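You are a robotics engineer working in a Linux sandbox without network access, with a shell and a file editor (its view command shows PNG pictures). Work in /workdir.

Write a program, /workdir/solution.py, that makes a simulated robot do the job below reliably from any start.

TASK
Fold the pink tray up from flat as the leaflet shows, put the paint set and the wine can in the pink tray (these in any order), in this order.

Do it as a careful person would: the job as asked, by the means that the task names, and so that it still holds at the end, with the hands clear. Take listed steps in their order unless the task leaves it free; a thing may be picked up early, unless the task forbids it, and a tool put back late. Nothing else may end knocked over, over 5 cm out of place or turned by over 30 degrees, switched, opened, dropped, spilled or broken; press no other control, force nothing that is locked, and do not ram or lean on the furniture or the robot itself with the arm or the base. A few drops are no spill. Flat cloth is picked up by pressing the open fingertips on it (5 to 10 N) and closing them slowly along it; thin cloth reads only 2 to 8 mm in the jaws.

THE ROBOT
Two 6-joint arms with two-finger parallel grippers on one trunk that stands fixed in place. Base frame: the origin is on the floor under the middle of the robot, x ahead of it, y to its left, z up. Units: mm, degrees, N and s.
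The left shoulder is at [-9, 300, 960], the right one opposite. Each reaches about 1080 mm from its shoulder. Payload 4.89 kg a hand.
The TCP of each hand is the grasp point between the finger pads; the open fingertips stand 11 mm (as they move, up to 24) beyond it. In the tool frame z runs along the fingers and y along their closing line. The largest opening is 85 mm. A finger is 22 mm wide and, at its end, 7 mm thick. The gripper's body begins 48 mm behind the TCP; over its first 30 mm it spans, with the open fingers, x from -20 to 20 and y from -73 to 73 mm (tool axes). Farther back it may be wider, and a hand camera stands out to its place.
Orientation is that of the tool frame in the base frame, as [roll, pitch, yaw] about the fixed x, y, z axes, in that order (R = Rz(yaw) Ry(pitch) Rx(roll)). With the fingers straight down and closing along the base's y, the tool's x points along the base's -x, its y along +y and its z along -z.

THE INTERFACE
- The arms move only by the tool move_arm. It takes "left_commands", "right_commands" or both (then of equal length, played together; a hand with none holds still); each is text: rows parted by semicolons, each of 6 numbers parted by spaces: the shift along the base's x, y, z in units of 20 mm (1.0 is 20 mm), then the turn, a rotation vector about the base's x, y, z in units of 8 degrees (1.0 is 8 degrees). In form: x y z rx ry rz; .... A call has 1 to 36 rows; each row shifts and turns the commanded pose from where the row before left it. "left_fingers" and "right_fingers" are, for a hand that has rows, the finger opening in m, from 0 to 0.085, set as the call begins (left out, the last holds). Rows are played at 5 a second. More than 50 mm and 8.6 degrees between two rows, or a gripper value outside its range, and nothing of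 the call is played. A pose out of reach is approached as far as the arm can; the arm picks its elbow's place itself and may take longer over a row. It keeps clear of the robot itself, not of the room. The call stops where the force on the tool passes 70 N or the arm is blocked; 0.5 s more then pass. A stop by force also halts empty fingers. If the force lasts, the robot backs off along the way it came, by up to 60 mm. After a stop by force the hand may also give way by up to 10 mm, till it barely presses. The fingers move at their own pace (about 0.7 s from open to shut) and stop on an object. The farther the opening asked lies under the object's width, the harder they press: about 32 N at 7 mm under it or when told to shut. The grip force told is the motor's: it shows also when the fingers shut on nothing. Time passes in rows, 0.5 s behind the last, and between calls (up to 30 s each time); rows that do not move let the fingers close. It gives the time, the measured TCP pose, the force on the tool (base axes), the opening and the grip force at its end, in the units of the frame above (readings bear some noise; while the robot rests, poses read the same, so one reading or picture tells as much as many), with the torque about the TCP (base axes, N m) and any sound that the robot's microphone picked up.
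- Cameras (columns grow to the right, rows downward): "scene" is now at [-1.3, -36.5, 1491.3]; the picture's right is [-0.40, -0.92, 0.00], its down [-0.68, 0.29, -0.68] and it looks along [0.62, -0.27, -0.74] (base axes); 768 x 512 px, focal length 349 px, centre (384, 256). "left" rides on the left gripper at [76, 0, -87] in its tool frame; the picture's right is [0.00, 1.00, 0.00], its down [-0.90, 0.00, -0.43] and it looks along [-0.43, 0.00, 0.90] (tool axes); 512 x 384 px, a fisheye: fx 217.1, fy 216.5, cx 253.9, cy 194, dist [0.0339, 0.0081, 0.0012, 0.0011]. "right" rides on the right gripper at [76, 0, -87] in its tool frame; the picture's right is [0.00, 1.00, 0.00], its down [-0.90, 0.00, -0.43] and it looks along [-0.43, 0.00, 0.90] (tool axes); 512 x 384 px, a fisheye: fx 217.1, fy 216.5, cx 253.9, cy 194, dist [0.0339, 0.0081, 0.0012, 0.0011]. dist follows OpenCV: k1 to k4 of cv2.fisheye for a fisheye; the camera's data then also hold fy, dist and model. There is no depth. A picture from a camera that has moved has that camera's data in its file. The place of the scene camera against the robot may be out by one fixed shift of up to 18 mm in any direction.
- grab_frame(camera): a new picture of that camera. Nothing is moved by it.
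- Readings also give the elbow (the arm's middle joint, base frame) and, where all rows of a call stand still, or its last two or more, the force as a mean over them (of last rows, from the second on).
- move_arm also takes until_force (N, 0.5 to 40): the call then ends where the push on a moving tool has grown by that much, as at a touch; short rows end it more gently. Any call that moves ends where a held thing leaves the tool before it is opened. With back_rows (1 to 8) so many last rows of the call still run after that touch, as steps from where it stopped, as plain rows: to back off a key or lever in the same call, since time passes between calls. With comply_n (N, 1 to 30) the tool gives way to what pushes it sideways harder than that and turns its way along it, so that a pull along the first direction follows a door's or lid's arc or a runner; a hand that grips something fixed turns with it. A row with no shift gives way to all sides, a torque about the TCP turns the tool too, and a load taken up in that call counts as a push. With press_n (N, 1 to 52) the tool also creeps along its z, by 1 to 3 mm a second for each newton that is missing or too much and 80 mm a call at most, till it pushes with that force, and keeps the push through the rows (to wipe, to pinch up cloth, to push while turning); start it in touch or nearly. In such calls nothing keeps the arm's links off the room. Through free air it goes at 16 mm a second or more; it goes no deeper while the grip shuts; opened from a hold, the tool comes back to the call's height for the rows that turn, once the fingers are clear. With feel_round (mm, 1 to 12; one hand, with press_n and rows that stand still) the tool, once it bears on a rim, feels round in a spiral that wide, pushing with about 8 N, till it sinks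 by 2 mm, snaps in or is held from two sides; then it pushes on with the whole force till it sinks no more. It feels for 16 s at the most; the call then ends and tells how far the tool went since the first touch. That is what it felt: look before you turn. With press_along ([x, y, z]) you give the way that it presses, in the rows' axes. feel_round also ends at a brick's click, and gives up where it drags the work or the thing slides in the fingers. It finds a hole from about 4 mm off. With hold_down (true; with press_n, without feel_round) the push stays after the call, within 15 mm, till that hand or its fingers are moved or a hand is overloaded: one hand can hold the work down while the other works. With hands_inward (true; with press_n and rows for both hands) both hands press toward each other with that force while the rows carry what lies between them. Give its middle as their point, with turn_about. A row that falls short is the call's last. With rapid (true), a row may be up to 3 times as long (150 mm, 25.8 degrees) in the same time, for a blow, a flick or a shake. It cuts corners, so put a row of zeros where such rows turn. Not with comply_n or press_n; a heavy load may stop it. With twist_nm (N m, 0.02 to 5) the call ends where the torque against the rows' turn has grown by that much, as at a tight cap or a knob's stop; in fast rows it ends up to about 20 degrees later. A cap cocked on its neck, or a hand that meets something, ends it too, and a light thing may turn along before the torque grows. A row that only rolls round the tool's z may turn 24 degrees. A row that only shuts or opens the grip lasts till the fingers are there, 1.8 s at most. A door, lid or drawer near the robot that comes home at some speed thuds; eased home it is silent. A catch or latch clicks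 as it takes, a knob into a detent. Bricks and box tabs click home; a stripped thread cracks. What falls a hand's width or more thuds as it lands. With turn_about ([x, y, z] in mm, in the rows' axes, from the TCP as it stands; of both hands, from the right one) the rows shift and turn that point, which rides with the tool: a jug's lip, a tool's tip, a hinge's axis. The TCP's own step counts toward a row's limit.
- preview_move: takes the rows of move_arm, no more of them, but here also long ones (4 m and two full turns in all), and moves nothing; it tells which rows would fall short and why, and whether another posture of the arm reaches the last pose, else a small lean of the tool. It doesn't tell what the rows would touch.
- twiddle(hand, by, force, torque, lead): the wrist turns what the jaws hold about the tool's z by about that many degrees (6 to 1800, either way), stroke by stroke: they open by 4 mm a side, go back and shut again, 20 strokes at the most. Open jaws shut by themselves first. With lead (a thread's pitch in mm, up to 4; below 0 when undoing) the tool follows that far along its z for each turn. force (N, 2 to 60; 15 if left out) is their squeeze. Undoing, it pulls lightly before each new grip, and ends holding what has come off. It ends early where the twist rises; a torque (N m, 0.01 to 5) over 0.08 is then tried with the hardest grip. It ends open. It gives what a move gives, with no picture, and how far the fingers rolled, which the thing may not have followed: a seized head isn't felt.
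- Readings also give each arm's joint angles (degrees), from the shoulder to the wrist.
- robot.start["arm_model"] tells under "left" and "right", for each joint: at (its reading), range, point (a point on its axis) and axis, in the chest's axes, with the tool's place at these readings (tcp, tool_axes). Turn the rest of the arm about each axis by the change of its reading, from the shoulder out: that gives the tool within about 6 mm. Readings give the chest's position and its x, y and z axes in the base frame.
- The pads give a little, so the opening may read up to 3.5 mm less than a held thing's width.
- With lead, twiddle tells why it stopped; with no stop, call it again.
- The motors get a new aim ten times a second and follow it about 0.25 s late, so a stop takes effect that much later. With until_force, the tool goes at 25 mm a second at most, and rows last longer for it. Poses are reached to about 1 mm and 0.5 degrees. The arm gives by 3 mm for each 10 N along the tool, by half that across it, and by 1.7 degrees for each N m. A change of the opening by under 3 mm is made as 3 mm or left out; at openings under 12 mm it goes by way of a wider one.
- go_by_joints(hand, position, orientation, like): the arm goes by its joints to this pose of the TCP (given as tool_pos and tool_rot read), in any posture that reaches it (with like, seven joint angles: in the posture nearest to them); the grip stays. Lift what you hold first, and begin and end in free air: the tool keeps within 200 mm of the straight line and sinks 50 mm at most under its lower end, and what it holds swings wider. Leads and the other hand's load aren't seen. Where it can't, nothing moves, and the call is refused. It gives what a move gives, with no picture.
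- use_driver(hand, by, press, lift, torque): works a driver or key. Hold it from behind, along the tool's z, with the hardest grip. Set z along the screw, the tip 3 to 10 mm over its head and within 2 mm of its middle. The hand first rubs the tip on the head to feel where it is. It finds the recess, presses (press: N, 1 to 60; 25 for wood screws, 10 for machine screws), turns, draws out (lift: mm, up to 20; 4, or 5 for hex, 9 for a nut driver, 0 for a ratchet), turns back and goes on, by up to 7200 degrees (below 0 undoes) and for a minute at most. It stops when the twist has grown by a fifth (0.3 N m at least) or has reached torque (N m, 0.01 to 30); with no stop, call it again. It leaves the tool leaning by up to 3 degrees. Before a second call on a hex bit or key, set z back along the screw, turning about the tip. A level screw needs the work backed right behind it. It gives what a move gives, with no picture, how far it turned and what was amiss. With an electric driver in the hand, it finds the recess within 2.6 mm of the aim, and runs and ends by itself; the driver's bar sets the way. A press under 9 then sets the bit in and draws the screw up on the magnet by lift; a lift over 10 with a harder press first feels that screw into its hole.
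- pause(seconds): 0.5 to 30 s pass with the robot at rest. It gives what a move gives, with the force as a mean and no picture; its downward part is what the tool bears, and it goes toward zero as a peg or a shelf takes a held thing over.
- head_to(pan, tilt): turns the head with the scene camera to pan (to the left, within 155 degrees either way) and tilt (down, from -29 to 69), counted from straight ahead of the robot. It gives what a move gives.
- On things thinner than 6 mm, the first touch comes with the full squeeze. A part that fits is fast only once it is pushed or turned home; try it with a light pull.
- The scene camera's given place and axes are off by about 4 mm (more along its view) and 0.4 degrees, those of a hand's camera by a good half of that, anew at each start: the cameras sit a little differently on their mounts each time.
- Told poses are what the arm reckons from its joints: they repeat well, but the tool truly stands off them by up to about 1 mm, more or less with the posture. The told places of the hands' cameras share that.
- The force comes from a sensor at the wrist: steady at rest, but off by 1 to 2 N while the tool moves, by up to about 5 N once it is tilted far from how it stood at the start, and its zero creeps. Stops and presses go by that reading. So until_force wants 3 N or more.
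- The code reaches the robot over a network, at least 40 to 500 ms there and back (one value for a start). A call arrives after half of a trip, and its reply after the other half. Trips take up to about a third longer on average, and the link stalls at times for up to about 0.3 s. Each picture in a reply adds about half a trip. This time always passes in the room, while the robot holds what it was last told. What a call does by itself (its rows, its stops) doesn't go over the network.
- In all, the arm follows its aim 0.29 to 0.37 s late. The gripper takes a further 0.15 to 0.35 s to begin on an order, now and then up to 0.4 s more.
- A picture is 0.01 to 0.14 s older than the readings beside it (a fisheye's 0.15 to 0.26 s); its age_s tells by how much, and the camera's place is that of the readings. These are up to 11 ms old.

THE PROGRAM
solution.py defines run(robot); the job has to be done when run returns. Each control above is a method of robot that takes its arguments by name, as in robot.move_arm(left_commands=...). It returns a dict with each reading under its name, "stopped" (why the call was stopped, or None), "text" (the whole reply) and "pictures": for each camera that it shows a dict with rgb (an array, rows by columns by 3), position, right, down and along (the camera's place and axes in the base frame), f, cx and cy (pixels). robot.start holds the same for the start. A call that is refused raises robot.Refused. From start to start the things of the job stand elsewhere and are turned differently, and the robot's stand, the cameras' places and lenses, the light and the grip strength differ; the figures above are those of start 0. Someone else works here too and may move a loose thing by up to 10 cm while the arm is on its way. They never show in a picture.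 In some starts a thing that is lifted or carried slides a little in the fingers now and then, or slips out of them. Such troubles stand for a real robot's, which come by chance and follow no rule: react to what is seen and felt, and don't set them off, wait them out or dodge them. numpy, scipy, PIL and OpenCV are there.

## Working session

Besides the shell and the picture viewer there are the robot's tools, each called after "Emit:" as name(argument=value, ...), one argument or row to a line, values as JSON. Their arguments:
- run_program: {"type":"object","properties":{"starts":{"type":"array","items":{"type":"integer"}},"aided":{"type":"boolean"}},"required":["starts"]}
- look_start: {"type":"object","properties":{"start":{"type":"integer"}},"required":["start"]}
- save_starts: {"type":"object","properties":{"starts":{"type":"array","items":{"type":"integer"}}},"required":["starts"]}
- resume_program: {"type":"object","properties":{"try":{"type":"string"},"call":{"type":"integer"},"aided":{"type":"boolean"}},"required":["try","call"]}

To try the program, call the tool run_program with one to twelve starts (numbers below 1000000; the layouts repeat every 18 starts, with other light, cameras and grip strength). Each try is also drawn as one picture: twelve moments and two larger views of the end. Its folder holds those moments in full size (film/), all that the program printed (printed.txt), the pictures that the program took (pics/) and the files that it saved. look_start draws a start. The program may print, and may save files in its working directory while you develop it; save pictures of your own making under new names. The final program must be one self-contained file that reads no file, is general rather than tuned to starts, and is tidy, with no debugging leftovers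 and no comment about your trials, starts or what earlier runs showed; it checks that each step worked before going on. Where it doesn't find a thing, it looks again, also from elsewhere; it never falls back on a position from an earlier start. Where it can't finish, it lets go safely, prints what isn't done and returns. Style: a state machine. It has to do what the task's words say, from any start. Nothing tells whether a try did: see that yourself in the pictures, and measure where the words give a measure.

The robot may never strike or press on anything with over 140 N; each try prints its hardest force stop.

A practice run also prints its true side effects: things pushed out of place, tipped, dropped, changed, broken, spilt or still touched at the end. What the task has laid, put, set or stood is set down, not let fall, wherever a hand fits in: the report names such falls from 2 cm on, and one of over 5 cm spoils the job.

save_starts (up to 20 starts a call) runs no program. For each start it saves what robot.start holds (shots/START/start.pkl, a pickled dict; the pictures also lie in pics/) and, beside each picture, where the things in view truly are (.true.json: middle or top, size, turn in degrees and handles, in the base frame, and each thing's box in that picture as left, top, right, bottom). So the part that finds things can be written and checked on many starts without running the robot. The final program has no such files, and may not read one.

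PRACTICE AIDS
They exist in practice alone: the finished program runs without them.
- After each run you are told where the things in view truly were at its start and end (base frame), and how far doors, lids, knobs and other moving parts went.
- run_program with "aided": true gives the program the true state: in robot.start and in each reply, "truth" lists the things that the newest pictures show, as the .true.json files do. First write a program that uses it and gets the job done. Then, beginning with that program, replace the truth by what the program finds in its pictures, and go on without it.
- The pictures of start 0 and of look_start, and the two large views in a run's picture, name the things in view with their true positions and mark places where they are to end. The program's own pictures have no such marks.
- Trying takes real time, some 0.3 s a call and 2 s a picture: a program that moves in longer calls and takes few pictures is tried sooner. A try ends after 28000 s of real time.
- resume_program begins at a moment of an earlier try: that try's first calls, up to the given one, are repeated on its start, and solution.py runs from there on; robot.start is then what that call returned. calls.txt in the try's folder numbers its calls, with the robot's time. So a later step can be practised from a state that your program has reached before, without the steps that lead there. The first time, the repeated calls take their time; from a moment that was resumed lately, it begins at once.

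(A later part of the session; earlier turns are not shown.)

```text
truly, at the start (base frame, mm): pink tray middle [726.0, -87.0, 741.0], turned 138.0 degrees; paint set middle [420.0, -127.0, 758.0], turned 87.0 degrees; pink tray inside top [723.0, -90.0, 742.0], turned 138.0 degrees; wine can middle [921.0, 97.0, 787.0], turned -111.0 degrees; leaflet middle [596.0, 242.0, 873.0], turned -15.0 degrees; pink tray left back ear middle [767.0, -252.0, 741.0], turned to -0.0 degrees (shut 90.0, open 0.0); pink tray back wall middle [662.0, -160.0, 741.0], turned to -0.0 degrees (shut 90.0, open 0.0); pink tray left inner wall middle [871.0, -215.0, 741.0], turned to -0.0 degrees (shut 90.0, open 0.0); pink tray left wall top middle [850.0, -197.0, 741.0], turned to -0.0 degrees (shut 90.0, open 0.0); pink tray left outer wall middle [828.0, -178.0, 741.0], turned to 0.0 degrees (shut 90.0, open 0.0); pink tray right inner wall middle [581.0, 41.0, 741.0], turned to -0.0 degrees (shut 90.0, open 0.0); pink tray right wall top middle [602.0, 22.0, 741.0], turned to -0.0 degrees (shut 90.0, open 0.0); pink tray right front ear middle [684.0, 77.0, 741.0], turned to -0.0 degrees (shut 90.0, open 0.0); pink tray right outer wall middle [623.0, 4.0, 741.0], turned to 0.0 degrees (shut 90.0, open 0.0); pink tray right back ear middle [558.0, -66.0, 741.0], turned to -0.0 degrees (shut 90.0, open 0.0); pink tray left front ear middle [894.0, -108.0, 741.0], turned to -0.0 degrees (shut 90.0, open 0.0)
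truly, at the end (base frame, mm): pink tray middle [703.0, -112.0, 741.0], turned -90.0 degrees; paint set middle [704.0, -144.0, 760.0], turned 0.0 degrees; pink tray inside top [707.0, -112.0, 742.0], turned -90.0 degrees; wine can middle [703.0, -67.0, 789.0], turned -113.0 degrees; pink tray right wall top middle [702.0, -220.0, 793.0], turned to 88.9 degrees (shut 90.0, open 0.0); pink tray right outer wall middle [702.0, -223.0, 767.0], turned to 89.5 degrees (shut 90.0, open 0.0); pink tray right inner wall middle [702.0, -218.0, 767.0], turned to 90.3 degrees (shut 90.0, open 0.0); pink tray right back ear middle [742.0, -220.0, 766.0], turned to 89.6 degrees (shut 90.0, open 0.0); pink tray right front ear middle [663.0, -220.0, 766.0], turned to 89.6 degrees (shut 90.0, open 0.0); pink tray back wall middle [774.0, -112.0, 767.0], turned to 89.3 degrees (shut 90.0, open 0.0); pink tray front wall middle [631.0, -112.0, 767.0], turned to 89.6 degrees (shut 90.0, open 0.0); leaflet middle [596.0, 242.0, 873.0], turned -15.0 degrees; pink tray left wall top middle [703.0, -3.0, 793.0], turned to 88.9 degrees (shut 90.0, open 0.0); pink tray left inner wall middle [703.0, -6.0, 767.0], turned to 90.3 degrees (shut 90.0, open 0.0); pink tray left outer wall middle [703.0, -1.0, 767.0], turned to 89.5 degrees (shut 90.0, open 0.0); pink tray left back ear middle [742.0, -3.0, 766.0], turned to 89.6 degrees (shut 90.0, open 0.0)
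truly, parts that move: pink tray left back ear turns from 90 (shut) to 0 (open) degrees: -0 at the start, -27.7 to 144.8 on the way, 89.6 at the end; pink tray back wall turns from 90 (shut) to 0 (open) degrees: -0 at the start, -0 to 150.1 on the way, 89.3 at the end; pink tray left inner wall turns from 90 (shut) to 0 (open) degrees: -0 at the start, -0 to 105 on the way, 90.3 at the end; pink tray left wall top turns from 90 (shut) to 0 (open) degrees: -0 at the start, -0 to 103.6 on the way, 88.9 at the end; pink tray left outer wall turns from 90 (shut) to 0 (open) degrees: 0 at the start, -0.1 to 90.5 on the way, 89.5 at the end; pink tray right inner wall turns from 90 (shut) to 0 (open) degrees: -0 at the start, -0 to 107.3 on the way, 90.3 at the end; pink tray right wall top turns from 90 (shut) to 0 (open) degrees: -0 at the start, -0 to 104 on the way, 88.9 at the end; pink tray right front ear turns from 90 (shut) to 0 (open) degrees: -0 at the start, -27.5 to 147.4 on the way, 89.6 at the end
The tray is folded and loaded.

start 82: the program ran to its end; ended at 530 s after 236 calls; force stops 0; side effects: none; picture: runs/033_start82/film.png
truly, at the start (base frame, mm): pink tray middle [726.0, -65.0, 741.0], turned -14.0 degrees; paint set middle [321.0, -33.0, 758.0], turned 71.0 degrees; pink tray inside top [727.0, -61.0, 742.0], turned -14.0 degrees; wine can middle [1024.0, -93.0, 787.0], turned -33.0 degrees; leaflet middle [750.0, 212.0, 873.0], turned -4.0 degrees; pink tray left back ear middle [612.0, 61.0, 741.0], turned to -0.0 degrees (shut 90.0, open 0.0); pink tray front wall middle [703.0, -159.0, 741.0], turned to -0.0 degrees (shut 90.0, open 0.0); pink tray right front ear middle [839.0, -191.0, 741.0], turned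 to -0.0 degrees (shut 90.0, open 0.0); pink tray left front ear middle [567.0, -124.0, 741.0], turned to -0.0 degrees (shut 90.0, open 0.0); pink tray back wall middle [749.0, 30.0, 741.0], turned to -0.0 degrees (shut 90.0, open 0.0); pink tray left wall top middle [565.0, -25.0, 741.0], turned to -0.0 degrees (shut 90.0, open 0.0); pink tray left inner wall middle [538.0, -19.0, 741.0], turned to -0.0 degrees (shut 90.0, open 0.0); pink tray left outer wall middle [593.0, -32.0, 741.0], turned to 0.0 degrees (shut 90.0, open 0.0)
truly, at the end (base frame, mm): pink tray middle [713.0, -161.0, 741.0], turned -89.0 degrees; paint set middle [715.0, -191.0, 760.0], turned 1.0 degrees; pink tray inside top [717.0, -161.0, 742.0], turned -89.0 degrees; wine can middle [716.0, -115.0, 789.0], turned -27.0 degrees; pink tray right wall top middle [715.0, -270.0, 793.0], turned to 88.6 degrees (shut 90.0, open 0.0); pink tray right outer wall middle [715.0, -272.0, 767.0], turned to 89.5 degrees (shut 90.0, open 0.0); pink tray right inner wall middle [715.0, -267.0, 767.0], turned to 90.6 degrees (shut 90.0, open 0.0); pink tray right back ear middle [755.0, -269.0, 766.0], turned to 89.6 degrees (shut 90.0, open 0.0); pink tray right front ear middle [676.0, -270.0, 765.0], turned to 89.6 degrees (shut 90.0, open 0.0); pink tray front wall middle [642.0, -162.0, 767.0], turned to 90.1 degrees (shut 90.0, open 0.0); pink tray back wall middle [785.0, -160.0, 767.0], turned to 89.3 degrees (shut 90.0, open 0.0); pink tray left wall top middle [711.0, -52.0, 793.0], turned to 88.7 degrees (shut 90.0, open 0.0); pink tray left inner wall middle [712.0, -55.0, 767.0], turned to 90.5 degrees (shut 90.0, open 0.0); pink tray left outer wall middle [711.0, -50.0, 767.0], turned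 to 89.5 degrees (shut 90.0, open 0.0); pink tray left back ear middle [751.0, -52.0, 766.0], turned to 89.6 degrees (shut 90.0, open 0.0); pink tray left front ear middle [672.0, -53.0, 765.0], turned to 89.6 degrees (shut 90.0, open 0.0)
truly, parts that move: pink tray left back ear turns from 90 (shut) to 0 (open) degrees: -0 at the start, -27.7 to 151.4 on the way, 89.6 at the end; pink tray front wall turns from 90 (shut) to 0 (open) degrees: -0 at the start, -0 to 150.7 on the way, 90.1 at the end; pink tray right front ear turns from 90 (shut) to 0 (open) degrees: -0 at the start, -29.9 to 147.3 on the way, 89.6 at the end; pink tray left front ear turns from 90 (shut) to 0 (open) degrees: -0 at the start, -29.9 to 146.4 on the way, 89.6 at the end; pink tray back wall turns from 90 (shut) to 0 (open) degrees: -0 at the start, -0.1 to 150.1 on the way, 89.3 at the end; pink tray left wall top turns from 90 (shut) to 0 (open) degrees: -0 at the start, -0 to 104.2 on the way, 88.7 at the end; pink tray left inner wall turns from 90 (shut) to 0 (open) degrees: -0 at the start, -0 to 95.5 on the way, 90.5 at the end; pink tray left outer wall turns from 90 (shut) to 0 (open) degrees: 0 at the start, -0.9 to 90.6 on the way, 89.5 at the end
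The tray is folded and loaded.

start 83: the program ran to its end; ended at 591 s after 259 calls; force stops 0; side effects: none; picture: runs/033_start83/film.png
truly, at the start (base frame, mm): pink tray middle [659.0, -28.0, 741.0], turned 0.0 degrees; paint set middle [327.0, 30.0, 758.0], turned -171.0 degrees; pink tray inside top [659.0, -24.0, 742.0], turned 0.0 degrees; wine can middle [1050.0, 64.0, 787.0], turned -9.0 degrees; leaflet middle [594.0, 277.0, 873.0], turned -21.0 degrees; pink tray front wall middle [660.0, -125.0, 741.0], turned to -0.0 degrees (shut 90.0, open 0.0); pink tray left front ear middle [519.0, -125.0, 741.0], turned to -0.0 degrees (shut 90.0, open 0.0); pink tray right front ear middle [800.0, -122.0, 741.0], turned to -0.0 degrees (shut 90.0, open 0.0); pink tray back wall middle [658.0, 69.0, 741.0], turned to -0.0 degrees (shut 90.0, open 0.0); pink tray right back ear middle [798.0, 69.0, 741.0], turned to -0.0 degrees (shut 90.0, open 0.0); pink tray left outer wall middle [522.0, -29.0, 741.0], turned to 0.0 degrees (shut 90.0, open 0.0); pink tray right outer wall middle [796.0, -27.0, 741.0], turned to 0.0 degrees (shut 90.0, open 0.0); pink tray left wall top middle [493.0, -29.0, 741.0], turned to -0.0 degrees (shut 90.0, open 0.0); pink tray right wall top middle [824.0, -26.0, 741.0], turned to -0.0 degrees (shut 90.0, open 0.0); pink tray left inner wall middle [465.0, -29.0, 741.0], turned to -0.0 degrees (shut 90.0, open 0.0); pink tray left back ear middle [518.0, 67.0, 741.0], turned to -0.0 degrees (shut 90.0, open 0.0)
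truly, at the end (base frame, mm): pink tray middle [606.0, -11.0, 741.0], turned -90.0 degrees; paint set middle [608.0, -43.0, 760.0], turned -180.0 degrees; pink tray inside top [610.0, -11.0, 742.0], turned -90.0 degrees; wine can middle [610.0, 34.0, 789.0], turned 4.0 degrees; pink tray right wall top middle [607.0, -119.0, 793.0], turned to 88.9 degrees (shut 90.0, open 0.0); pink tray right outer wall middle [607.0, -122.0, 767.0], turned to 89.5 degrees (shut 90.0, open 0.0); pink tray right inner wall middle [607.0, -117.0, 767.0], turned to 90.3 degrees (shut 90.0, open 0.0); pink tray right front ear middle [568.0, -120.0, 766.0], turned to 89.6 degrees (shut 90.0, open 0.0); pink tray right back ear middle [647.0, -119.0, 766.0], turned to 89.6 degrees (shut 90.0, open 0.0); pink tray front wall middle [535.0, -11.0, 767.0], turned to 89.9 degrees (shut 90.0, open 0.0); pink tray back wall middle [678.0, -10.0, 767.0], turned to 89.3 degrees (shut 90.0, open 0.0); leaflet middle [594.0, 277.0, 873.0], turned -21.0 degrees; pink tray left wall top middle [606.0, 98.0, 793.0], turned to 88.9 degrees (shut 90.0, open 0.0); pink tray left inner wall middle [606.0, 95.0, 767.0], turned to 90.3 degrees (shut 90.0, open 0.0); pink tray left outer wall middle [606.0, 100.0, 767.0], turned to 89.5 degrees (shut 90.0, open 0.0); pink tray left front ear middle [566.0, 98.0, 766.0], turned to 89.6 degrees (shut 90.0, open 0.0)
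truly, parts that move: pink tray front wall turns from 90 (shut) to 0 (open) degrees: -0 at the start, -0 to 149.9 on the way, 89.9 at the end; pink tray left front ear turns from 90 (shut) to 0 (open) degrees: -0 at the start, -27.7 to 142.7 on the way, 89.6 at the end; pink tray right front ear turns from 90 (shut) to 0 (open) degrees: -0 at the start, -27.7 to 146.9 on the way, 89.6 at the end; pink tray back wall turns from 90 (shut) to 0 (open) degrees: -0 at the start, -0.1 to 150.6 on the way, 89.3 at the end; pink tray right back ear turns from 90 (shut) to 0 (open) degrees: -0 at the start, -29.6 to 141.2 on the way, 89.6 at the end; pink tray left outer wall turns from 90 (shut) to 0 (open) degrees: 0 at the start, -0.9 to 90.5 on the way, 89.5 at the end; pink tray right outer wall turns from 90 (shut) to 0 (open) degrees: 0 at the start, -1.3 to 90.5 on the way, 89.5 at the end; pink tray left wall top turns from 90 (shut) to 0 (open) degrees: -0 at the start, -0 to 104 on the way, 88.9 at the end
While trying to put the paint set in the tray: its place in the tray is not free.
The tray is folded and loaded.

start 84: the program ran to its end; ended at 537 s after 236 calls; force stops 0; side effects: none; picture: runs/033_start84/film.png
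truly, at the start (base frame, mm): pink tray middle [738.0, -155.0, 741.0], turned 7.0 degrees; paint set middle [402.0, -222.0, 758.0], turned 20.0 degrees; pink tray inside top [737.0, -151.0, 742.0], turned 7.0 degrees; wine can middle [1041.0, -147.0, 787.0], turned 113.0 degrees; leaflet middle [632.0, 161.0, 873.0], turned -7.0 degrees; pink tray left front ear middle [611.0, -267.0, 741.0], turned to -0.0 degrees (shut 90.0, open 0.0); pink tray front wall middle [750.0, -251.0, 741.0], turned to -0.0 degrees (shut 90.0, open 0.0); pink tray left wall top middle [574.0, -176.0, 741.0], turned to -0.0 degrees (shut 90.0, open 0.0); pink tray left outer wall middle [602.0, -172.0, 741.0], turned to 0.0 degrees (shut 90.0, open 0.0); pink tray left inner wall middle [546.0, -179.0, 741.0], turned to -0.0 degrees (shut 90.0, open 0.0); pink tray left back ear middle [587.0, -78.0, 741.0], turned to -0.0 degrees (shut 90.0, open 0.0); pink tray back wall middle [726.0, -58.0, 741.0], turned to -0.0 degrees (shut 90.0, open 0.0); pink tray right front ear middle [889.0, -232.0, 741.0], turned to -0.0 degrees (shut 90.0, open 0.0)
truly, at the end (base frame, mm): pink tray middle [726.0, -161.0, 741.0], turned 90.0 degrees; paint set middle [726.0, -193.0, 760.0], turned 0.0 degrees; pink tray inside top [722.0, -161.0, 742.0], turned 90.0 degrees; wine can middle [743.0, -112.0, 789.0], turned 115.0 degrees; pink tray left wall top middle [726.0, -270.0, 793.0], turned to 88.5 degrees (shut 90.0, open 0.0); pink tray left outer wall middle [726.0, -272.0, 767.0], turned to 89.5 degrees (shut 90.0, open 0.0); pink tray left inner wall middle [726.0, -267.0, 767.0], turned to 90.7 degrees (shut 90.0, open 0.0); pink tray left front ear middle [765.0, -270.0, 766.0],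 turned to 89.6 degrees (shut 90.0, open 0.0); pink tray left back ear middle [686.0, -269.0, 766.0], turned to 89.6 degrees (shut 90.0, open 0.0); pink tray back wall middle [655.0, -161.0, 767.0], turned to 89.9 degrees (shut 90.0, open 0.0); pink tray front wall middle [797.0, -161.0, 767.0], turned to 89.3 degrees (shut 90.0, open 0.0); pink tray right wall top middle [726.0, -52.0, 793.0], turned to 88.4 degrees (shut 90.0, open 0.0); pink tray right inner wall middle [726.0, -55.0, 767.0], turned to 90.8 degrees (shut 90.0, open 0.0); pink tray right outer wall middle [726.0, -50.0, 767.0], turned to 89.5 degrees (shut 90.0, open 0.0); pink tray right front ear middle [766.0, -52.0, 766.0], turned to 89.6 degrees (shut 90.0, open 0.0); pink tray right back ear middle [687.0, -52.0, 766.0], turned to 89.6 degrees (shut 90.0, open 0.0)
truly, parts that move: pink tray left front ear turns from 90 (shut) to 0 (open) degrees: -0 at the start, -27.7 to 146.7 on the way, 89.6 at the end; pink tray front wall turns from 90 (shut) to 0 (open) degrees: -0 at the start, -0 to 150 on the way, 89.3 at the end; pink tray left wall top turns from 90 (shut) to 0 (open) degrees: -0 at the start, -0 to 104.1 on the way, 88.5 at the end; pink tray left outer wall turns from 90 (shut) to 0 (open) degrees: 0 at the start, -2 to 90.5 on the way, 89.5 at the end; pink tray left inner wall turns from 90 (shut) to 0 (open) degrees: -0 at the start, -0 to 107 on the way, 90.7 at the end; pink tray left back ear turns from 90 (shut) to 0 (open) degrees: -0 at the start, -27.7 to 152.3 on the way, 89.6 at the end; pink tray back wall turns from 90 (shut) to 0 (open) degrees: -0 at the start, -0.1 to 150.1 on the way, 89.9 at the end; pink tray right front ear turns from 90 (shut) to 0 (open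) degrees: -0 at the start, -27.7 to 147.6 on the way, 89.6 at the end
The tray is folded and loaded.

start 87: the program ran to its end; ended at 521 s after 228 calls; force stops 0; side effects: none; picture: runs/033_start87/film.png
truly, at the start (base frame, mm): pink tray middle [685.0, 20.0, 741.0], turned -19.0 degrees; paint set middle [326.0, 104.0, 758.0], turned -114.0 degrees; pink tray inside top [686.0, 24.0, 742.0], turned -19.0 degrees; wine can middle [1004.0, -70.0, 787.0], turned -94.0 degrees; leaflet middle [568.0, 357.0, 873.0], turned -10.0 degrees; pink tray front wall middle [653.0, -72.0, 741.0], turned to -0.0 degrees (shut 90.0, open 0.0); pink tray right front ear middle [786.0, -116.0, 741.0], turned to -0.0 degrees (shut 90.0, open 0.0); pink tray left back ear middle [583.0, 156.0, 741.0], turned to -0.0 degrees (shut 90.0, open 0.0); pink tray back wall middle [716.0, 112.0, 741.0], turned to -0.0 degrees (shut 90.0, open 0.0); pink tray left front ear middle [521.0, -25.0, 741.0], turned to -0.0 degrees (shut 90.0, open 0.0)
truly, at the end (base frame, mm): pink tray middle [679.0, -12.0, 741.0], turned -90.0 degrees; paint set middle [681.0, -45.0, 760.0], turned -179.0 degrees; pink tray inside top [683.0, -12.0, 742.0], turned -90.0 degrees; wine can middle [673.0, 32.0, 789.0], turned -78.0 degrees; pink tray right wall top middle [680.0, -120.0, 793.0], turned to 88.6 degrees (shut 90.0, open 0.0); pink tray right outer wall middle [680.0, -123.0, 767.0], turned to 89.5 degrees (shut 90.0, open 0.0); pink tray right inner wall middle [680.0, -117.0, 767.0], turned to 90.6 degrees (shut 90.0, open 0.0); pink tray right front ear middle [640.0, -120.0, 766.0], turned to 89.6 degrees (shut 90.0, open 0.0); pink tray right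 back ear middle [719.0, -120.0, 766.0], turned to 89.6 degrees (shut 90.0, open 0.0); pink tray front wall middle [608.0, -12.0, 767.0], turned to 89.8 degrees (shut 90.0, open 0.0); pink tray back wall middle [750.0, -11.0, 767.0], turned to 89.3 degrees (shut 90.0, open 0.0); leaflet middle [568.0, 357.0, 873.0], turned -10.0 degrees; pink tray left wall top middle [678.0, 97.0, 793.0], turned to 88.8 degrees (shut 90.0, open 0.0); pink tray left inner wall middle [678.0, 94.0, 767.0], turned to 90.4 degrees (shut 90.0, open 0.0); pink tray left outer wall middle [678.0, 99.0, 767.0], turned to 89.5 degrees (shut 90.0, open 0.0); pink tray left front ear middle [639.0, 97.0, 766.0], turned to 89.6 degrees (shut 90.0, open 0.0)
truly, parts that move: pink tray front wall turns from 90 (shut) to 0 (open) degrees: -0 at the start, -0 to 150 on the way, 89.8 at the end; pink tray right front ear turns from 90 (shut) to 0 (open) degrees: -0 at the start, -27.7 to 144.5 on the way, 89.6 at the end; pink tray left back ear turns from 90 (shut) to 0 (open) degrees: -0 at the start, -27.7 to 152.5 on the way, 89.6 at the end; pink tray back wall turns from 90 (shut) to 0 (open) degrees: -0 at the start, -0.1 to 149.8 on the way, 89.3 at the end; pink tray left front ear turns from 90 (shut) to 0 (open) degrees: -0 at the start, -27.7 to 142.4 on the way, 89.6 at the end; pink tray left inner wall turns from 90 (shut) to 0 (open) degrees: -0 at the start, -0 to 106 on the way, 90.4 at the end; pink tray left wall top turns from 90 (shut) to 0 (open) degrees: -0 at the start, -0 to 103.8 on the way, 88.8 at the end; pink tray left outer wall turns from 90 (shut) to 0 (open) degrees: 0 at the start, -0.2 to 90.5 on the way, 89.5 at the end
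The tray is folded and loaded.

start 89: the program ran to its end; ended at 544 s after 234 calls; force stops 0; side effects: none; picture: runs/033_start89/film.png
truly, at the start (base frame, mm): pink tray middle [680.0, 31.0, 741.0], turned -42.0 degrees; paint set middle [393.0, -11.0, 758.0], turned -48.0 degrees; pink tray inside top [682.0, 34.0, 742.0], turned -42.0 degrees; wine can middle [994.0, -19.0, 787.0], turned 103.0 degrees; leaflet middle [730.0, 354.0, 873.0], turned -13.0 degrees; pink tray left back ear middle [639.0, 195.0, 741.0], turned to -0.0 degrees (shut 90.0, open 0.0); pink tray left wall top middle [557.0, 141.0, 741.0], turned to -0.0 degrees (shut 90.0, open 0.0); pink tray left inner wall middle [536.0, 160.0, 741.0], turned to -0.0 degrees (shut 90.0, open 0.0); pink tray left outer wall middle [578.0, 122.0, 741.0], turned to 0.0 degrees (shut 90.0, open 0.0); pink tray back wall middle [744.0, 103.0, 741.0], turned to -0.0 degrees (shut 90.0, open 0.0); pink tray front wall middle [615.0, -42.0, 741.0], turned to -0.0 degrees (shut 90.0, open 0.0); pink tray right front ear middle [721.0, -134.0, 741.0], turned to -0.0 degrees (shut 90.0, open 0.0); pink tray left front ear middle [512.0, 53.0, 741.0], turned to -0.0 degrees (shut 90.0, open 0.0); pink tray right back ear middle [848.0, 9.0, 741.0], turned to -0.0 degrees (shut 90.0, open 0.0); pink tray right outer wall middle [782.0, -60.0, 741.0], turned to 0.0 degrees (shut 90.0, open 0.0)
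truly, at the end (base frame, mm): pink tray middle [697.0, -11.0, 741.0], turned -90.0 degrees; paint set middle [698.0, -44.0, 760.0], turned 0.0 degrees; pink tray inside top [701.0, -11.0, 742.0], turned -90.0 degrees; wine can middle [697.0, 33.0, 789.0], turned 115.0 degrees; pink tray right wall top middle [698.0, -120.0, 793.0], turned to 88.6 degrees (shut 90.0, open 0.0); pink tray right outer wall middle [698.0, -122.0, 767.0], turned to 89.5 degrees (shut 90.0, open 0.0); pink tray right inner wall middle [698.0, -117.0, 767.0], turned to 90.6 degrees (shut 90.0, open 0.0); pink tray right front ear middle [659.0, -120.0, 765.0], turned to 89.6 degrees (shut 90.0, open 0.0); pink tray right back ear middle [737.0, -120.0, 766.0], turned to 89.6 degrees (shut 90.0, open 0.0); pink tray front wall middle [626.0, -12.0, 767.0], turned to 90.0 degrees (shut 90.0, open 0.0); pink tray back wall middle [768.0, -11.0, 767.0], turned to 89.3 degrees (shut 90.0, open 0.0); pink tray left wall top middle [696.0, 97.0, 793.0], turned to 89.0 degrees (shut 90.0, open 0.0); pink tray left inner wall middle [696.0, 94.0, 767.0], turned to 90.2 degrees (shut 90.0, open 0.0); pink tray left outer wall middle [696.0, 100.0, 767.0], turned to 89.5 degrees (shut 90.0, open 0.0); pink tray left front ear middle [657.0, 97.0, 765.0], turned to 89.6 degrees (shut 90.0, open 0.0); pink tray left back ear middle [736.0, 97.0, 766.0], turned to 89.6 degrees (shut 90.0, open 0.0)
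truly, parts that move: pink tray left back ear turns from 90 (shut) to 0 (open) degrees: -0 at the start, -27.7 to 149.6 on the way, 89.6 at the end; pink tray left wall top turns from 90 (shut) to 0 (open) degrees: -0 at the start, -0 to 103.9 on the way, 89 at the end; pink tray left inner wall turns from 90 (shut) to 0 (open) degrees: -0 at the start, -0 to 105.9 on the way, 90.2 at the end; pink tray left outer wall turns from 90 (shut) to 0 (open) degrees: 0 at the start, -0.7 to 90.5 on the way, 89.5 at the end; pink tray back wall turns from 90 (shut) to 0 (open) degrees: -0 at the start, -0 to 149.8 on the way, 89.3 at the end; pink tray front wall turns from 90 (shut) to 0 (open) degrees: -0 at the start, -0 to 150 on the way, 90 at the end; pink tray right front ear turns from 90 (shut) to 0 (open) degrees: -0 at the start, -27.7 to 148 on the way, 89.6 at the end; pink tray left front ear turns from 90 (shut) to 0 (open) degrees: -0 at the start, -27.7 to 141 on the way, 89.6 at the end
The tray is folded and loaded.
```

```bash
cd /workdir/runs; echo == 72; sed -n '/STATE walls/,$p' 033_start72/log.txt | grep -v "fit match\|READ\|TRUE " | cut -c1-150 | head -14; echo == 76; grep -B7 "TROUBLE" 033_start76/log.txt | grep -v "fit match\|READ\|TRUE " | cut -c1-150; echo == 83; grep -B10 "TROUBLE" 033_start83/log.txt | grep -v "fit match\|READ\|TRUE " | cut -c1-170
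```

```text
== 72
STATE walls after call 20 t44
   #21 t47 hold_down/stand_by/fly r 10 [397.2, -519.9, 909.5] [-180.0, -0.0, 135.0] F [0.0, 0.0, -0.0] g 85.2 j6 6  
   #22 t51 walls/hold_down/fly l 17 [552.0, -366.6, 842.4] [171.0, 2.0, 44.0] F [-0.0, 0.0, 0.0] g 0.0 j6 -86  
   #23 t51 hold_down/view/view grab_frame left
   #24 t53 walls/hold_down/move l 3 [553.0, -365.9, 791.7] [171.0, 2.0, 44.0] F [-0.0, 0.0, 0.0] g 0.0 j6 -86  
   #25 t55 walls/hold_down/probe l 7 [553.0, -366.2, 765.9] [171.0, 2.0, 44.0] F [-0.0, 0.0, 2.0] g 0.0 j6 -86  STOP stopped in row 7 (left hand): the
   #26 t56 walls/hold_down/move l 4 [552.7, -366.2, 765.2] [171.0, 2.0, 44.0] F [-5.0, 6.0, 24.0] g 0.0 j6 -86  
   #27 t56 hold_down/view/view grab_frame right
   #28 t59 walls/raise_flap/fly r 9 [372.6, -495.3, 854.8] [145.0, 2.0, 125.0] F [-1.0, -0.0, 0.0] g 0.0 j6 -18  
TROUBLE the right hand did not get to its place
   #29 t61 clear_hands/stand_by/fly r 7 [397.9, -519.6, 910.1] [-180.0, 0.0, 134.0] F [-0.0, 0.0, 0.0] g 84.9 j6 7  
   #30 t63 clear_hands/let_go/move l 4 [546.9, -357.2, 819.4] [171.0, 2.0, 44.0] F [0.0, 0.0, -0.0] g 0.0 j6 -86  
   #31 t67 clear_hands/park_left/fly l 17 [480.4, 330.3, 1075.2] [-180.0, 0.0, 90.0] F [-0.0, 0.0, 0.0] g 0.0 j6 -96  
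STATE walls after call 31 t67
== 76
   #204 t456 locate_paint_set/view/view grab_frame right
  PAINT 0.8s ([369.0, -4.0, 741.0], 135) true ([368.0, -4.0, 758.0], 134.0)
   #205 t458 HOOK/load_paint_set/fly r 3 [369.4, -3.8, 803.8] [-180.0, 0.0, 135.0] F [0.0, -0.0, 0.0] g 85.1 j6 83  
      TRUTH moved paint set [368.0, -4.0, 758.0] -> [446.0, -62.0, 758.0] yaw 134.0 tilt 0
   #206 t460 HOOK/load_paint_set/probe r 7 [368.5, -3.9, 770.0] [-180.0, 0.0, 135.0] F [-0.0, 0.0, 0.0] g 85.1 j6 84  
   #207 t462 load_paint_set/take/grip r 1 [368.4, -4.0, 770.1] [-180.0, 0.0, 135.0] F [0.0, 1.0, 0.0] g 23.2 j6 84  
   #208 t464 load_paint_set/take/grip r 1 [368.4, -3.9, 770.1] [-180.0, 0.0, 135.0] F [0.0, 0.0, 1.0] g 85.1 j6 84  
TROUBLE the fingers did not close on it
== 83
   #206 t477 HOOK/load_paint_set/probe r 7 [326.6, 29.2, 768.6] [-180.0, 0.0, -171.0] F [1.0, -0.0, 1.0] g 84.8 j6 35  
   #207 t479 load_paint_set/take/grip r 1 [326.5, 29.1, 768.7] [-180.0, 0.0, -171.0] F [1.0, -0.0, 1.0] g 34.8 j6 35  
   #208 t483 load_paint_set/put_in_tray/move r 16 [607.5, -42.8, 846.5] [180.0, 0.0, -179.0] F [0.0, 0.0, -1.0] g 35.2 j6 22  
      TRUTH moved paint set [327.0, 29.0, 758.0] -> [587.0, -43.0, 825.0] yaw 180.0 tilt 0
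   #209 t485 load_paint_set/put_in_tray/probe r 10 [607.2, -42.9, 831.9] [-180.0, 0.0, -179.0] F [1.0, -0.0, -1.0] g 35.2 j6 22  STOP stopped in row 5 (right hand): the f
      TRUTH moved paint set [587.0, -43.0, 825.0] -> [587.0, -43.0, 811.0] yaw -180.0 tilt 0
   #210 t489 load_paint_set/put_in_tray/move r 17 [432.2, 2.3, 796.2] [-180.0, -0.0, -171.0] F [1.0, -0.0, -1.0] g 35.2 j6 26  
      TRUTH moved paint set [587.0, -43.0, 811.0] -> [412.0, -1.0, 775.0] yaw -172.0 tilt 1
   #211 t492 put_in_tray/set_down/probe r 17 [432.5, 2.5, 779.4] [-180.0, -0.0, -171.0] F [0.0, 0.0, 0.0] g 35.2 j6 26  STOP stopped in row 9 (right hand): the force on t
      TRUTH moved paint set [412.0, -1.0, 775.0] -> [412.0, -1.0, 759.0] yaw -172.0 tilt 1
TROUBLE its place in the tray is not free
```

```bash
cd /workdir; ls; wc -l src/*; cat src/a_head* src/e_arm*
```

```text
dev
pics
runs
shots
solution.py
src
start0
   77 src/a_head.py
   71 src/b_view.py
  195 src/c_tray.py
  161 src/d_things.py
  235 src/e_arm.py
  588 src/f_job.py
  202 src/g_load.py
 1529 total
"""Fold the pink tray from its flat blank, then put the paint set and the wine can in it.

The blank is slid to the table's edge, where a finger can get under its flaps. The left hand
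holds the base down while the right hand folds: both long walls, the four ears, and then each
end wall over its ears until the tabs click. Units are mm, degrees, N and s, in the base frame.
"""
import collections
import enum
import itertools
import math
import re

import cv2
import numpy as np
from scipy.optimize import least_squares
from scipy.spatial.transform import Rotation

X, Y, Z = np.eye(3)
SIDES = (-1, 1)


class Trouble(Exception):
    """A step did not go as it should."""


# ---------------------------------------------------------------------------------- geometry

def sin(degrees):
    return math.sin(math.radians(degrees))


def cos(degrees):
    return math.cos(math.radians(degrees))


def norm(vector):
    return float(np.linalg.norm(vector))


def unit(vector):
    return np.asarray(vector, float) / norm(vector)


def level(degrees):
    """The level direction with this bearing."""
    return np.array([cos(degrees), sin(degrees), 0.0])


def bearing(vector):
    return math.degrees(math.atan2(vector[1], vector[0]))


def wrap(angle, period=360):
    return (angle + period / 2) % period - period / 2


def left_of(vector):
    return np.array([-vector[1], vector[0], 0.0])


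def turned(rotation_vector):
    return Rotation.from_rotvec(rotation_vector, degrees=True).as_matrix()


def turn_between(first, second):
    """The rotation vector that takes the first orientation to the second."""
    return Rotation.from_matrix(second @ first.T).as_rotvec(degrees=True)


def along_outline(corners, step):
    """Points along a closed outline, at most a step apart."""
    corners = np.asarray(corners, float)
    parts = [np.linspace(a, b, math.ceil(norm(b - a) / step), endpoint=False)
             for a, b in zip(corners, np.roll(corners, -1, 0))]
    return np.vstack(parts)


# ---------------------------------------------------------------------------------- the arms

UPPER_ARM, FOREARM, WRIST, HAND, ARM_OFFSET = 425.0, 392.0, 100.0, 242.0, 134.0
CAMERA_OUT = 76.0       # how far the hand camera stands out along the tool's x
OPEN, SHUT = 85.0, 0.0


def tip_length(gap):
    """How far the fingertips stand beyond the TCP at this opening."""
    return float(np.interp(gap, [0, 20, 40, 60, 85], [24, 23.3, 21.3, 17.8, 11]))


def pointing(axis, camera_side):
    """The orientation with the fingers along an axis and the camera toward a side."""
    z = unit(axis)
    x = unit(camera_side - z * (camera_side @ z))
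    return np.column_stack([x, np.cross(z, x), z])


def tilted(direction, tilt):
    """Straight down, swung toward a level direction."""
    return sin(tilt) * direction - cos(tilt) * Z


def join_rotation(heading, lean):
    return turned(lean) @ pointing(-Z, -level(heading))


def split_rotation(rotation, near):
    """An orientation as the heading of an upright tool, taken near a given one, and a lean."""
    axis = np.cross(-Z, rotation[:, 2])
    lean = axis / (norm(axis) + 1e-12) * math.degrees(math.atan2(norm(axis), -rotation[2, 2]))
    return near + wrap(bearing(turned(-lean) @ -rotation[:, 0]) - near), lean


def fingertips_on(point, normal, rotation):
    """The pose at which the shut fingertips rest against the card's face at this point."""
    across, closing, along = rotation.T @ normal
    bulk = 11 * abs(across) + 5.8 * abs(closing) + 1.2 * (along + math.hypot(closing, along))
    return point + (MID_CARD + bulk) * normal - tip_length(SHUT) * rotation[:, 2], rotation


class Link:
    """The robot, with its latest readings and counts of its calls and of the clicks it has heard."""

    def __init__(self, robot):
        self.robot = robot
        self.readings = dict(robot.start)
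        self.calls = self.clicks = 0

    def call(self, control, **arguments):
        self.calls += 1
        try:
            reply = getattr(self.robot, control)(**arguments)
        except self.robot.Refused as refusal:
            raise Trouble(f"{control} was refused: {refusal}") from refusal
        self.readings.update(reply)
        self.clicks += str(reply.get("heard", "")).count("click")
        return reply

    def view(self, camera, mount):
        return View(self.call("grab_frame", camera=camera)["pictures"][camera], mount)

    def wait(self, seconds):
        self.call("pause", seconds=seconds)


class Arm:
    """One arm. A way is a list of poses, each a position and an orientation (None keeps it)."""

    def __init__(self, link, name):
        self.link, self.name = link, name
        self.side = 1 if name == "left" else -1
        start = link.robot.start
        self.base = np.add(start["chest position"], start["arm_model"][name]["point"][0])
        self.aim = (self.position, self.rotation)
        self.mount = np.zeros(6)
        self.carrying = False

    def reading(self, key):
        return self.link.readings[f"{self.name}_{key}"]

    @property
    def position(self):
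        return np.array(self.reading("tool_pos"), float)

    @property
    def rotation(self):
        return Rotation.from_euler("xyz", self.reading("tool_rot"), degrees=True).as_matrix()

    @property
    def gap(self):
        return self.reading("finger_gap")

    def view(self):
        return self.link.view(self.name, self.mount)

    def azimuth(self, position, axis=-Z):
        """The bearing of the arm's plane for a tool at this place."""
        wrist = position - HAND * axis - self.base
        return bearing(wrist) + self.side * math.degrees(math.asin(min(1, ARM_OFFSET / norm(wrist[:2]))))

    def posture(self, position, axis):
        """How far the arm must stretch for a pose, and its limbs as (end, end, radius)."""
        ahead = level(self.azimuth(position, axis))
        inward = -self.side * left_of(ahead)
        hand = position - HAND * axis
        wrist = hand + WRIST * unit(np.cross(left_of(ahead), axis)) - ARM_OFFSET * inward
        span = wrist - self.base
        stretch = norm(span)
        bend = min(1, (UPPER_ARM ** 2 + stretch ** 2 - FOREARM ** 2) / (2 * UPPER_ARM * stretch))
        rise = math.degrees(math.atan2(span[2], span @ ahead) + math.acos(bend))
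        elbow = self.base + UPPER_ARM * (cos(rise) * ahead + sin(rise) * Z)
        return stretch, [(elbow + 7 * inward, wrist + 7 * inward, 60),
                         (elbow + 27 * inward, elbow + 147 * inward, 60),
                         (wrist - 13 * inward, wrist + 127 * inward, 40),
                         (hand, position - 60 * axis, 42)]

    def stretch(self, position, axis=-Z):
        return self.posture(position, axis)[0]

    def room(self, position, axis, points):
        """The least gap between the arm's limbs and these points."""
        gaps = [math.inf]
        for first, last, radius in self.posture(position, axis)[1] if len(points) else []:
            share = np.clip((points - first) @ (last - first) / norm(last - first) ** 2, 0, 1)
            gaps.append(np.linalg.norm(points - first - np.outer(share, last - first), axis=1).min() - radius)
        return min(gaps)

    def within_reach(self, position, axis=-Z):
        """This position, drawn in toward the arm's base as far as it takes to reach it with ease."""
        inward = level(bearing(self.base - position))
        for _ in range(60):
            if self.stretch(position, axis) < 795:
                break
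            position = position + 10 * inward
        return position

    def twist(self, position, rotation):
        """How far the wrist is rolled from the middle of its range at this pose."""
        azimuth = self.azimuth(position, rotation[:, 2])
        return split_rotation(rotation, azimuth)[0] - azimuth

    def easiest(self, position, axis, camera_line):
        """Of the two orientations with the camera on this line, the one with less wrist roll."""
        return min((pointing(axis, side * camera_line) for side in SIDES),
                   key=lambda rotation: abs(self.twist(position, rotation)))

    def play(self, poses, gap=None, **options):
        """Go through the poses, one a row. Gives why the arm stopped early, or None."""
        restarts = 0
        while poses:
            part = poses[:36]
            rows = [np.r_[(to[0] - start[0]) / 20, turn_between(start[1], to[1]) / 8]
                    for start, to in zip([self.aim] + part, part)]
            orders = {f"{self.name}_commands": "; ".join(" ".join(f"{v:.4f}" for v in row) for row in rows)}
            if gap is not None:
                orders[f"{self.name}_fingers"] = gap / 1000
            stop = self.link.call("move_arm", **orders, **options)["stopped"]
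            self.aim = part[-1]
            if stop or "press_n" in options:
                self.aim = (self.position, self.aim[1])
                self.settle(1.7)
            if not stop:
                poses = poses[36:]
            elif "held thing" in stop and not self.carrying and restarts < 3:
                row = re.search(r"row (\d+)", stop)
                row = int(row.group(1)) if row else 1
                poses = self.steps([poses[row - 1]], 30, 7) + poses[row:]
                restarts += 1
            else:
                self.carrying &= "held thing" not in stop
                return stop
        return None

    def settle(self, degrees=0.7):
        """Take the measured pose for the commanded one where they clearly differ."""
        position, rotation = self.aim
        self.aim = (self.position if norm(self.position - position) > 1 else position,
                    self.rotation if norm(turn_between(rotation, self.rotation)) > degrees else rotation)

    def steps(self, way, millimetres, degrees):
        poses, (position, rotation) = [], self.aim
        for target, orientation in way:
            turn = np.zeros(3) if orientation is None else turn_between(rotation, orientation)
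            count = max(1, math.ceil(max(norm(target - position) / millimetres, norm(turn) / degrees) - 1e-6))
            poses += [(position + (target - position) * share, turned(turn * share) @ rotation)
                      for share in np.arange(1, count + 1) / count]
            position, rotation = poses[-1]
        return poses

    def move(self, way, speed=100, gap=None, **options):
        """Follow a way exactly, at a speed in mm/s."""
        stop = self.play(self.steps(way, speed / 5, 8.4), gap, **options)
        if stop:
            raise Trouble(f"the {self.name} hand {stop}")

    def probe(self, target, force, speed=25):
        """Go gently toward a position. Tells whether the hand met something on the way."""
        stop = self.play(self.steps([(target, None)], speed / 5, 8.4), until_force=force)
        if stop and "as much as was asked" not in stop:
            raise Trouble(f"the {self.name} hand {stop}")
        return bool(stop)

    def grip(self, gap):
        self.play([self.aim], gap)

    def fly(self, way, gap=None):
        """Go quickly through free air, rolling the wrist the way round that its range allows."""
        joints = self.reading("joint angles")
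        position, rotation = self.aim
        heading, lean = split_rotation(rotation, self.side * (joints[6] - joints[0]))
        poses = []
        for target, orientation in way:
            to_heading, to_lean = heading, lean
            if orientation is not None:
                to_heading, to_lean = split_rotation(orientation, self.azimuth(target, orientation[:, 2]))
            angle = math.hypot(to_heading - heading, norm(to_lean - lean))
            count = max(1, math.ceil(max(norm(target - position) / 70, angle / 14)))
            poses += [(position + (target - position) * share,
                       join_rotation(heading + (to_heading - heading) * share, lean + (to_lean - lean) * share))
                      for share in [*np.arange(1, count + 1) / count, 1]]
            position, heading, lean = target, to_heading, to_lean
        stop = self.play(poses + poses[-1:], gap, rapid=True)
        short = norm(self.position - position) > 25 or norm(turn_between(self.rotation, poses[-1][1])) > 4
        self.settle()
        if stop or short:
            raise Trouble(f"the {self.name} hand {stop or 'did not get to its place'}")

    def rise_to(self, height):
        """The way straight up to at least this height."""
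        position, rotation = self.aim
        return [(self.within_reach(position + max(0, height - position[2]) * Z, rotation[:, 2]), None)]
```

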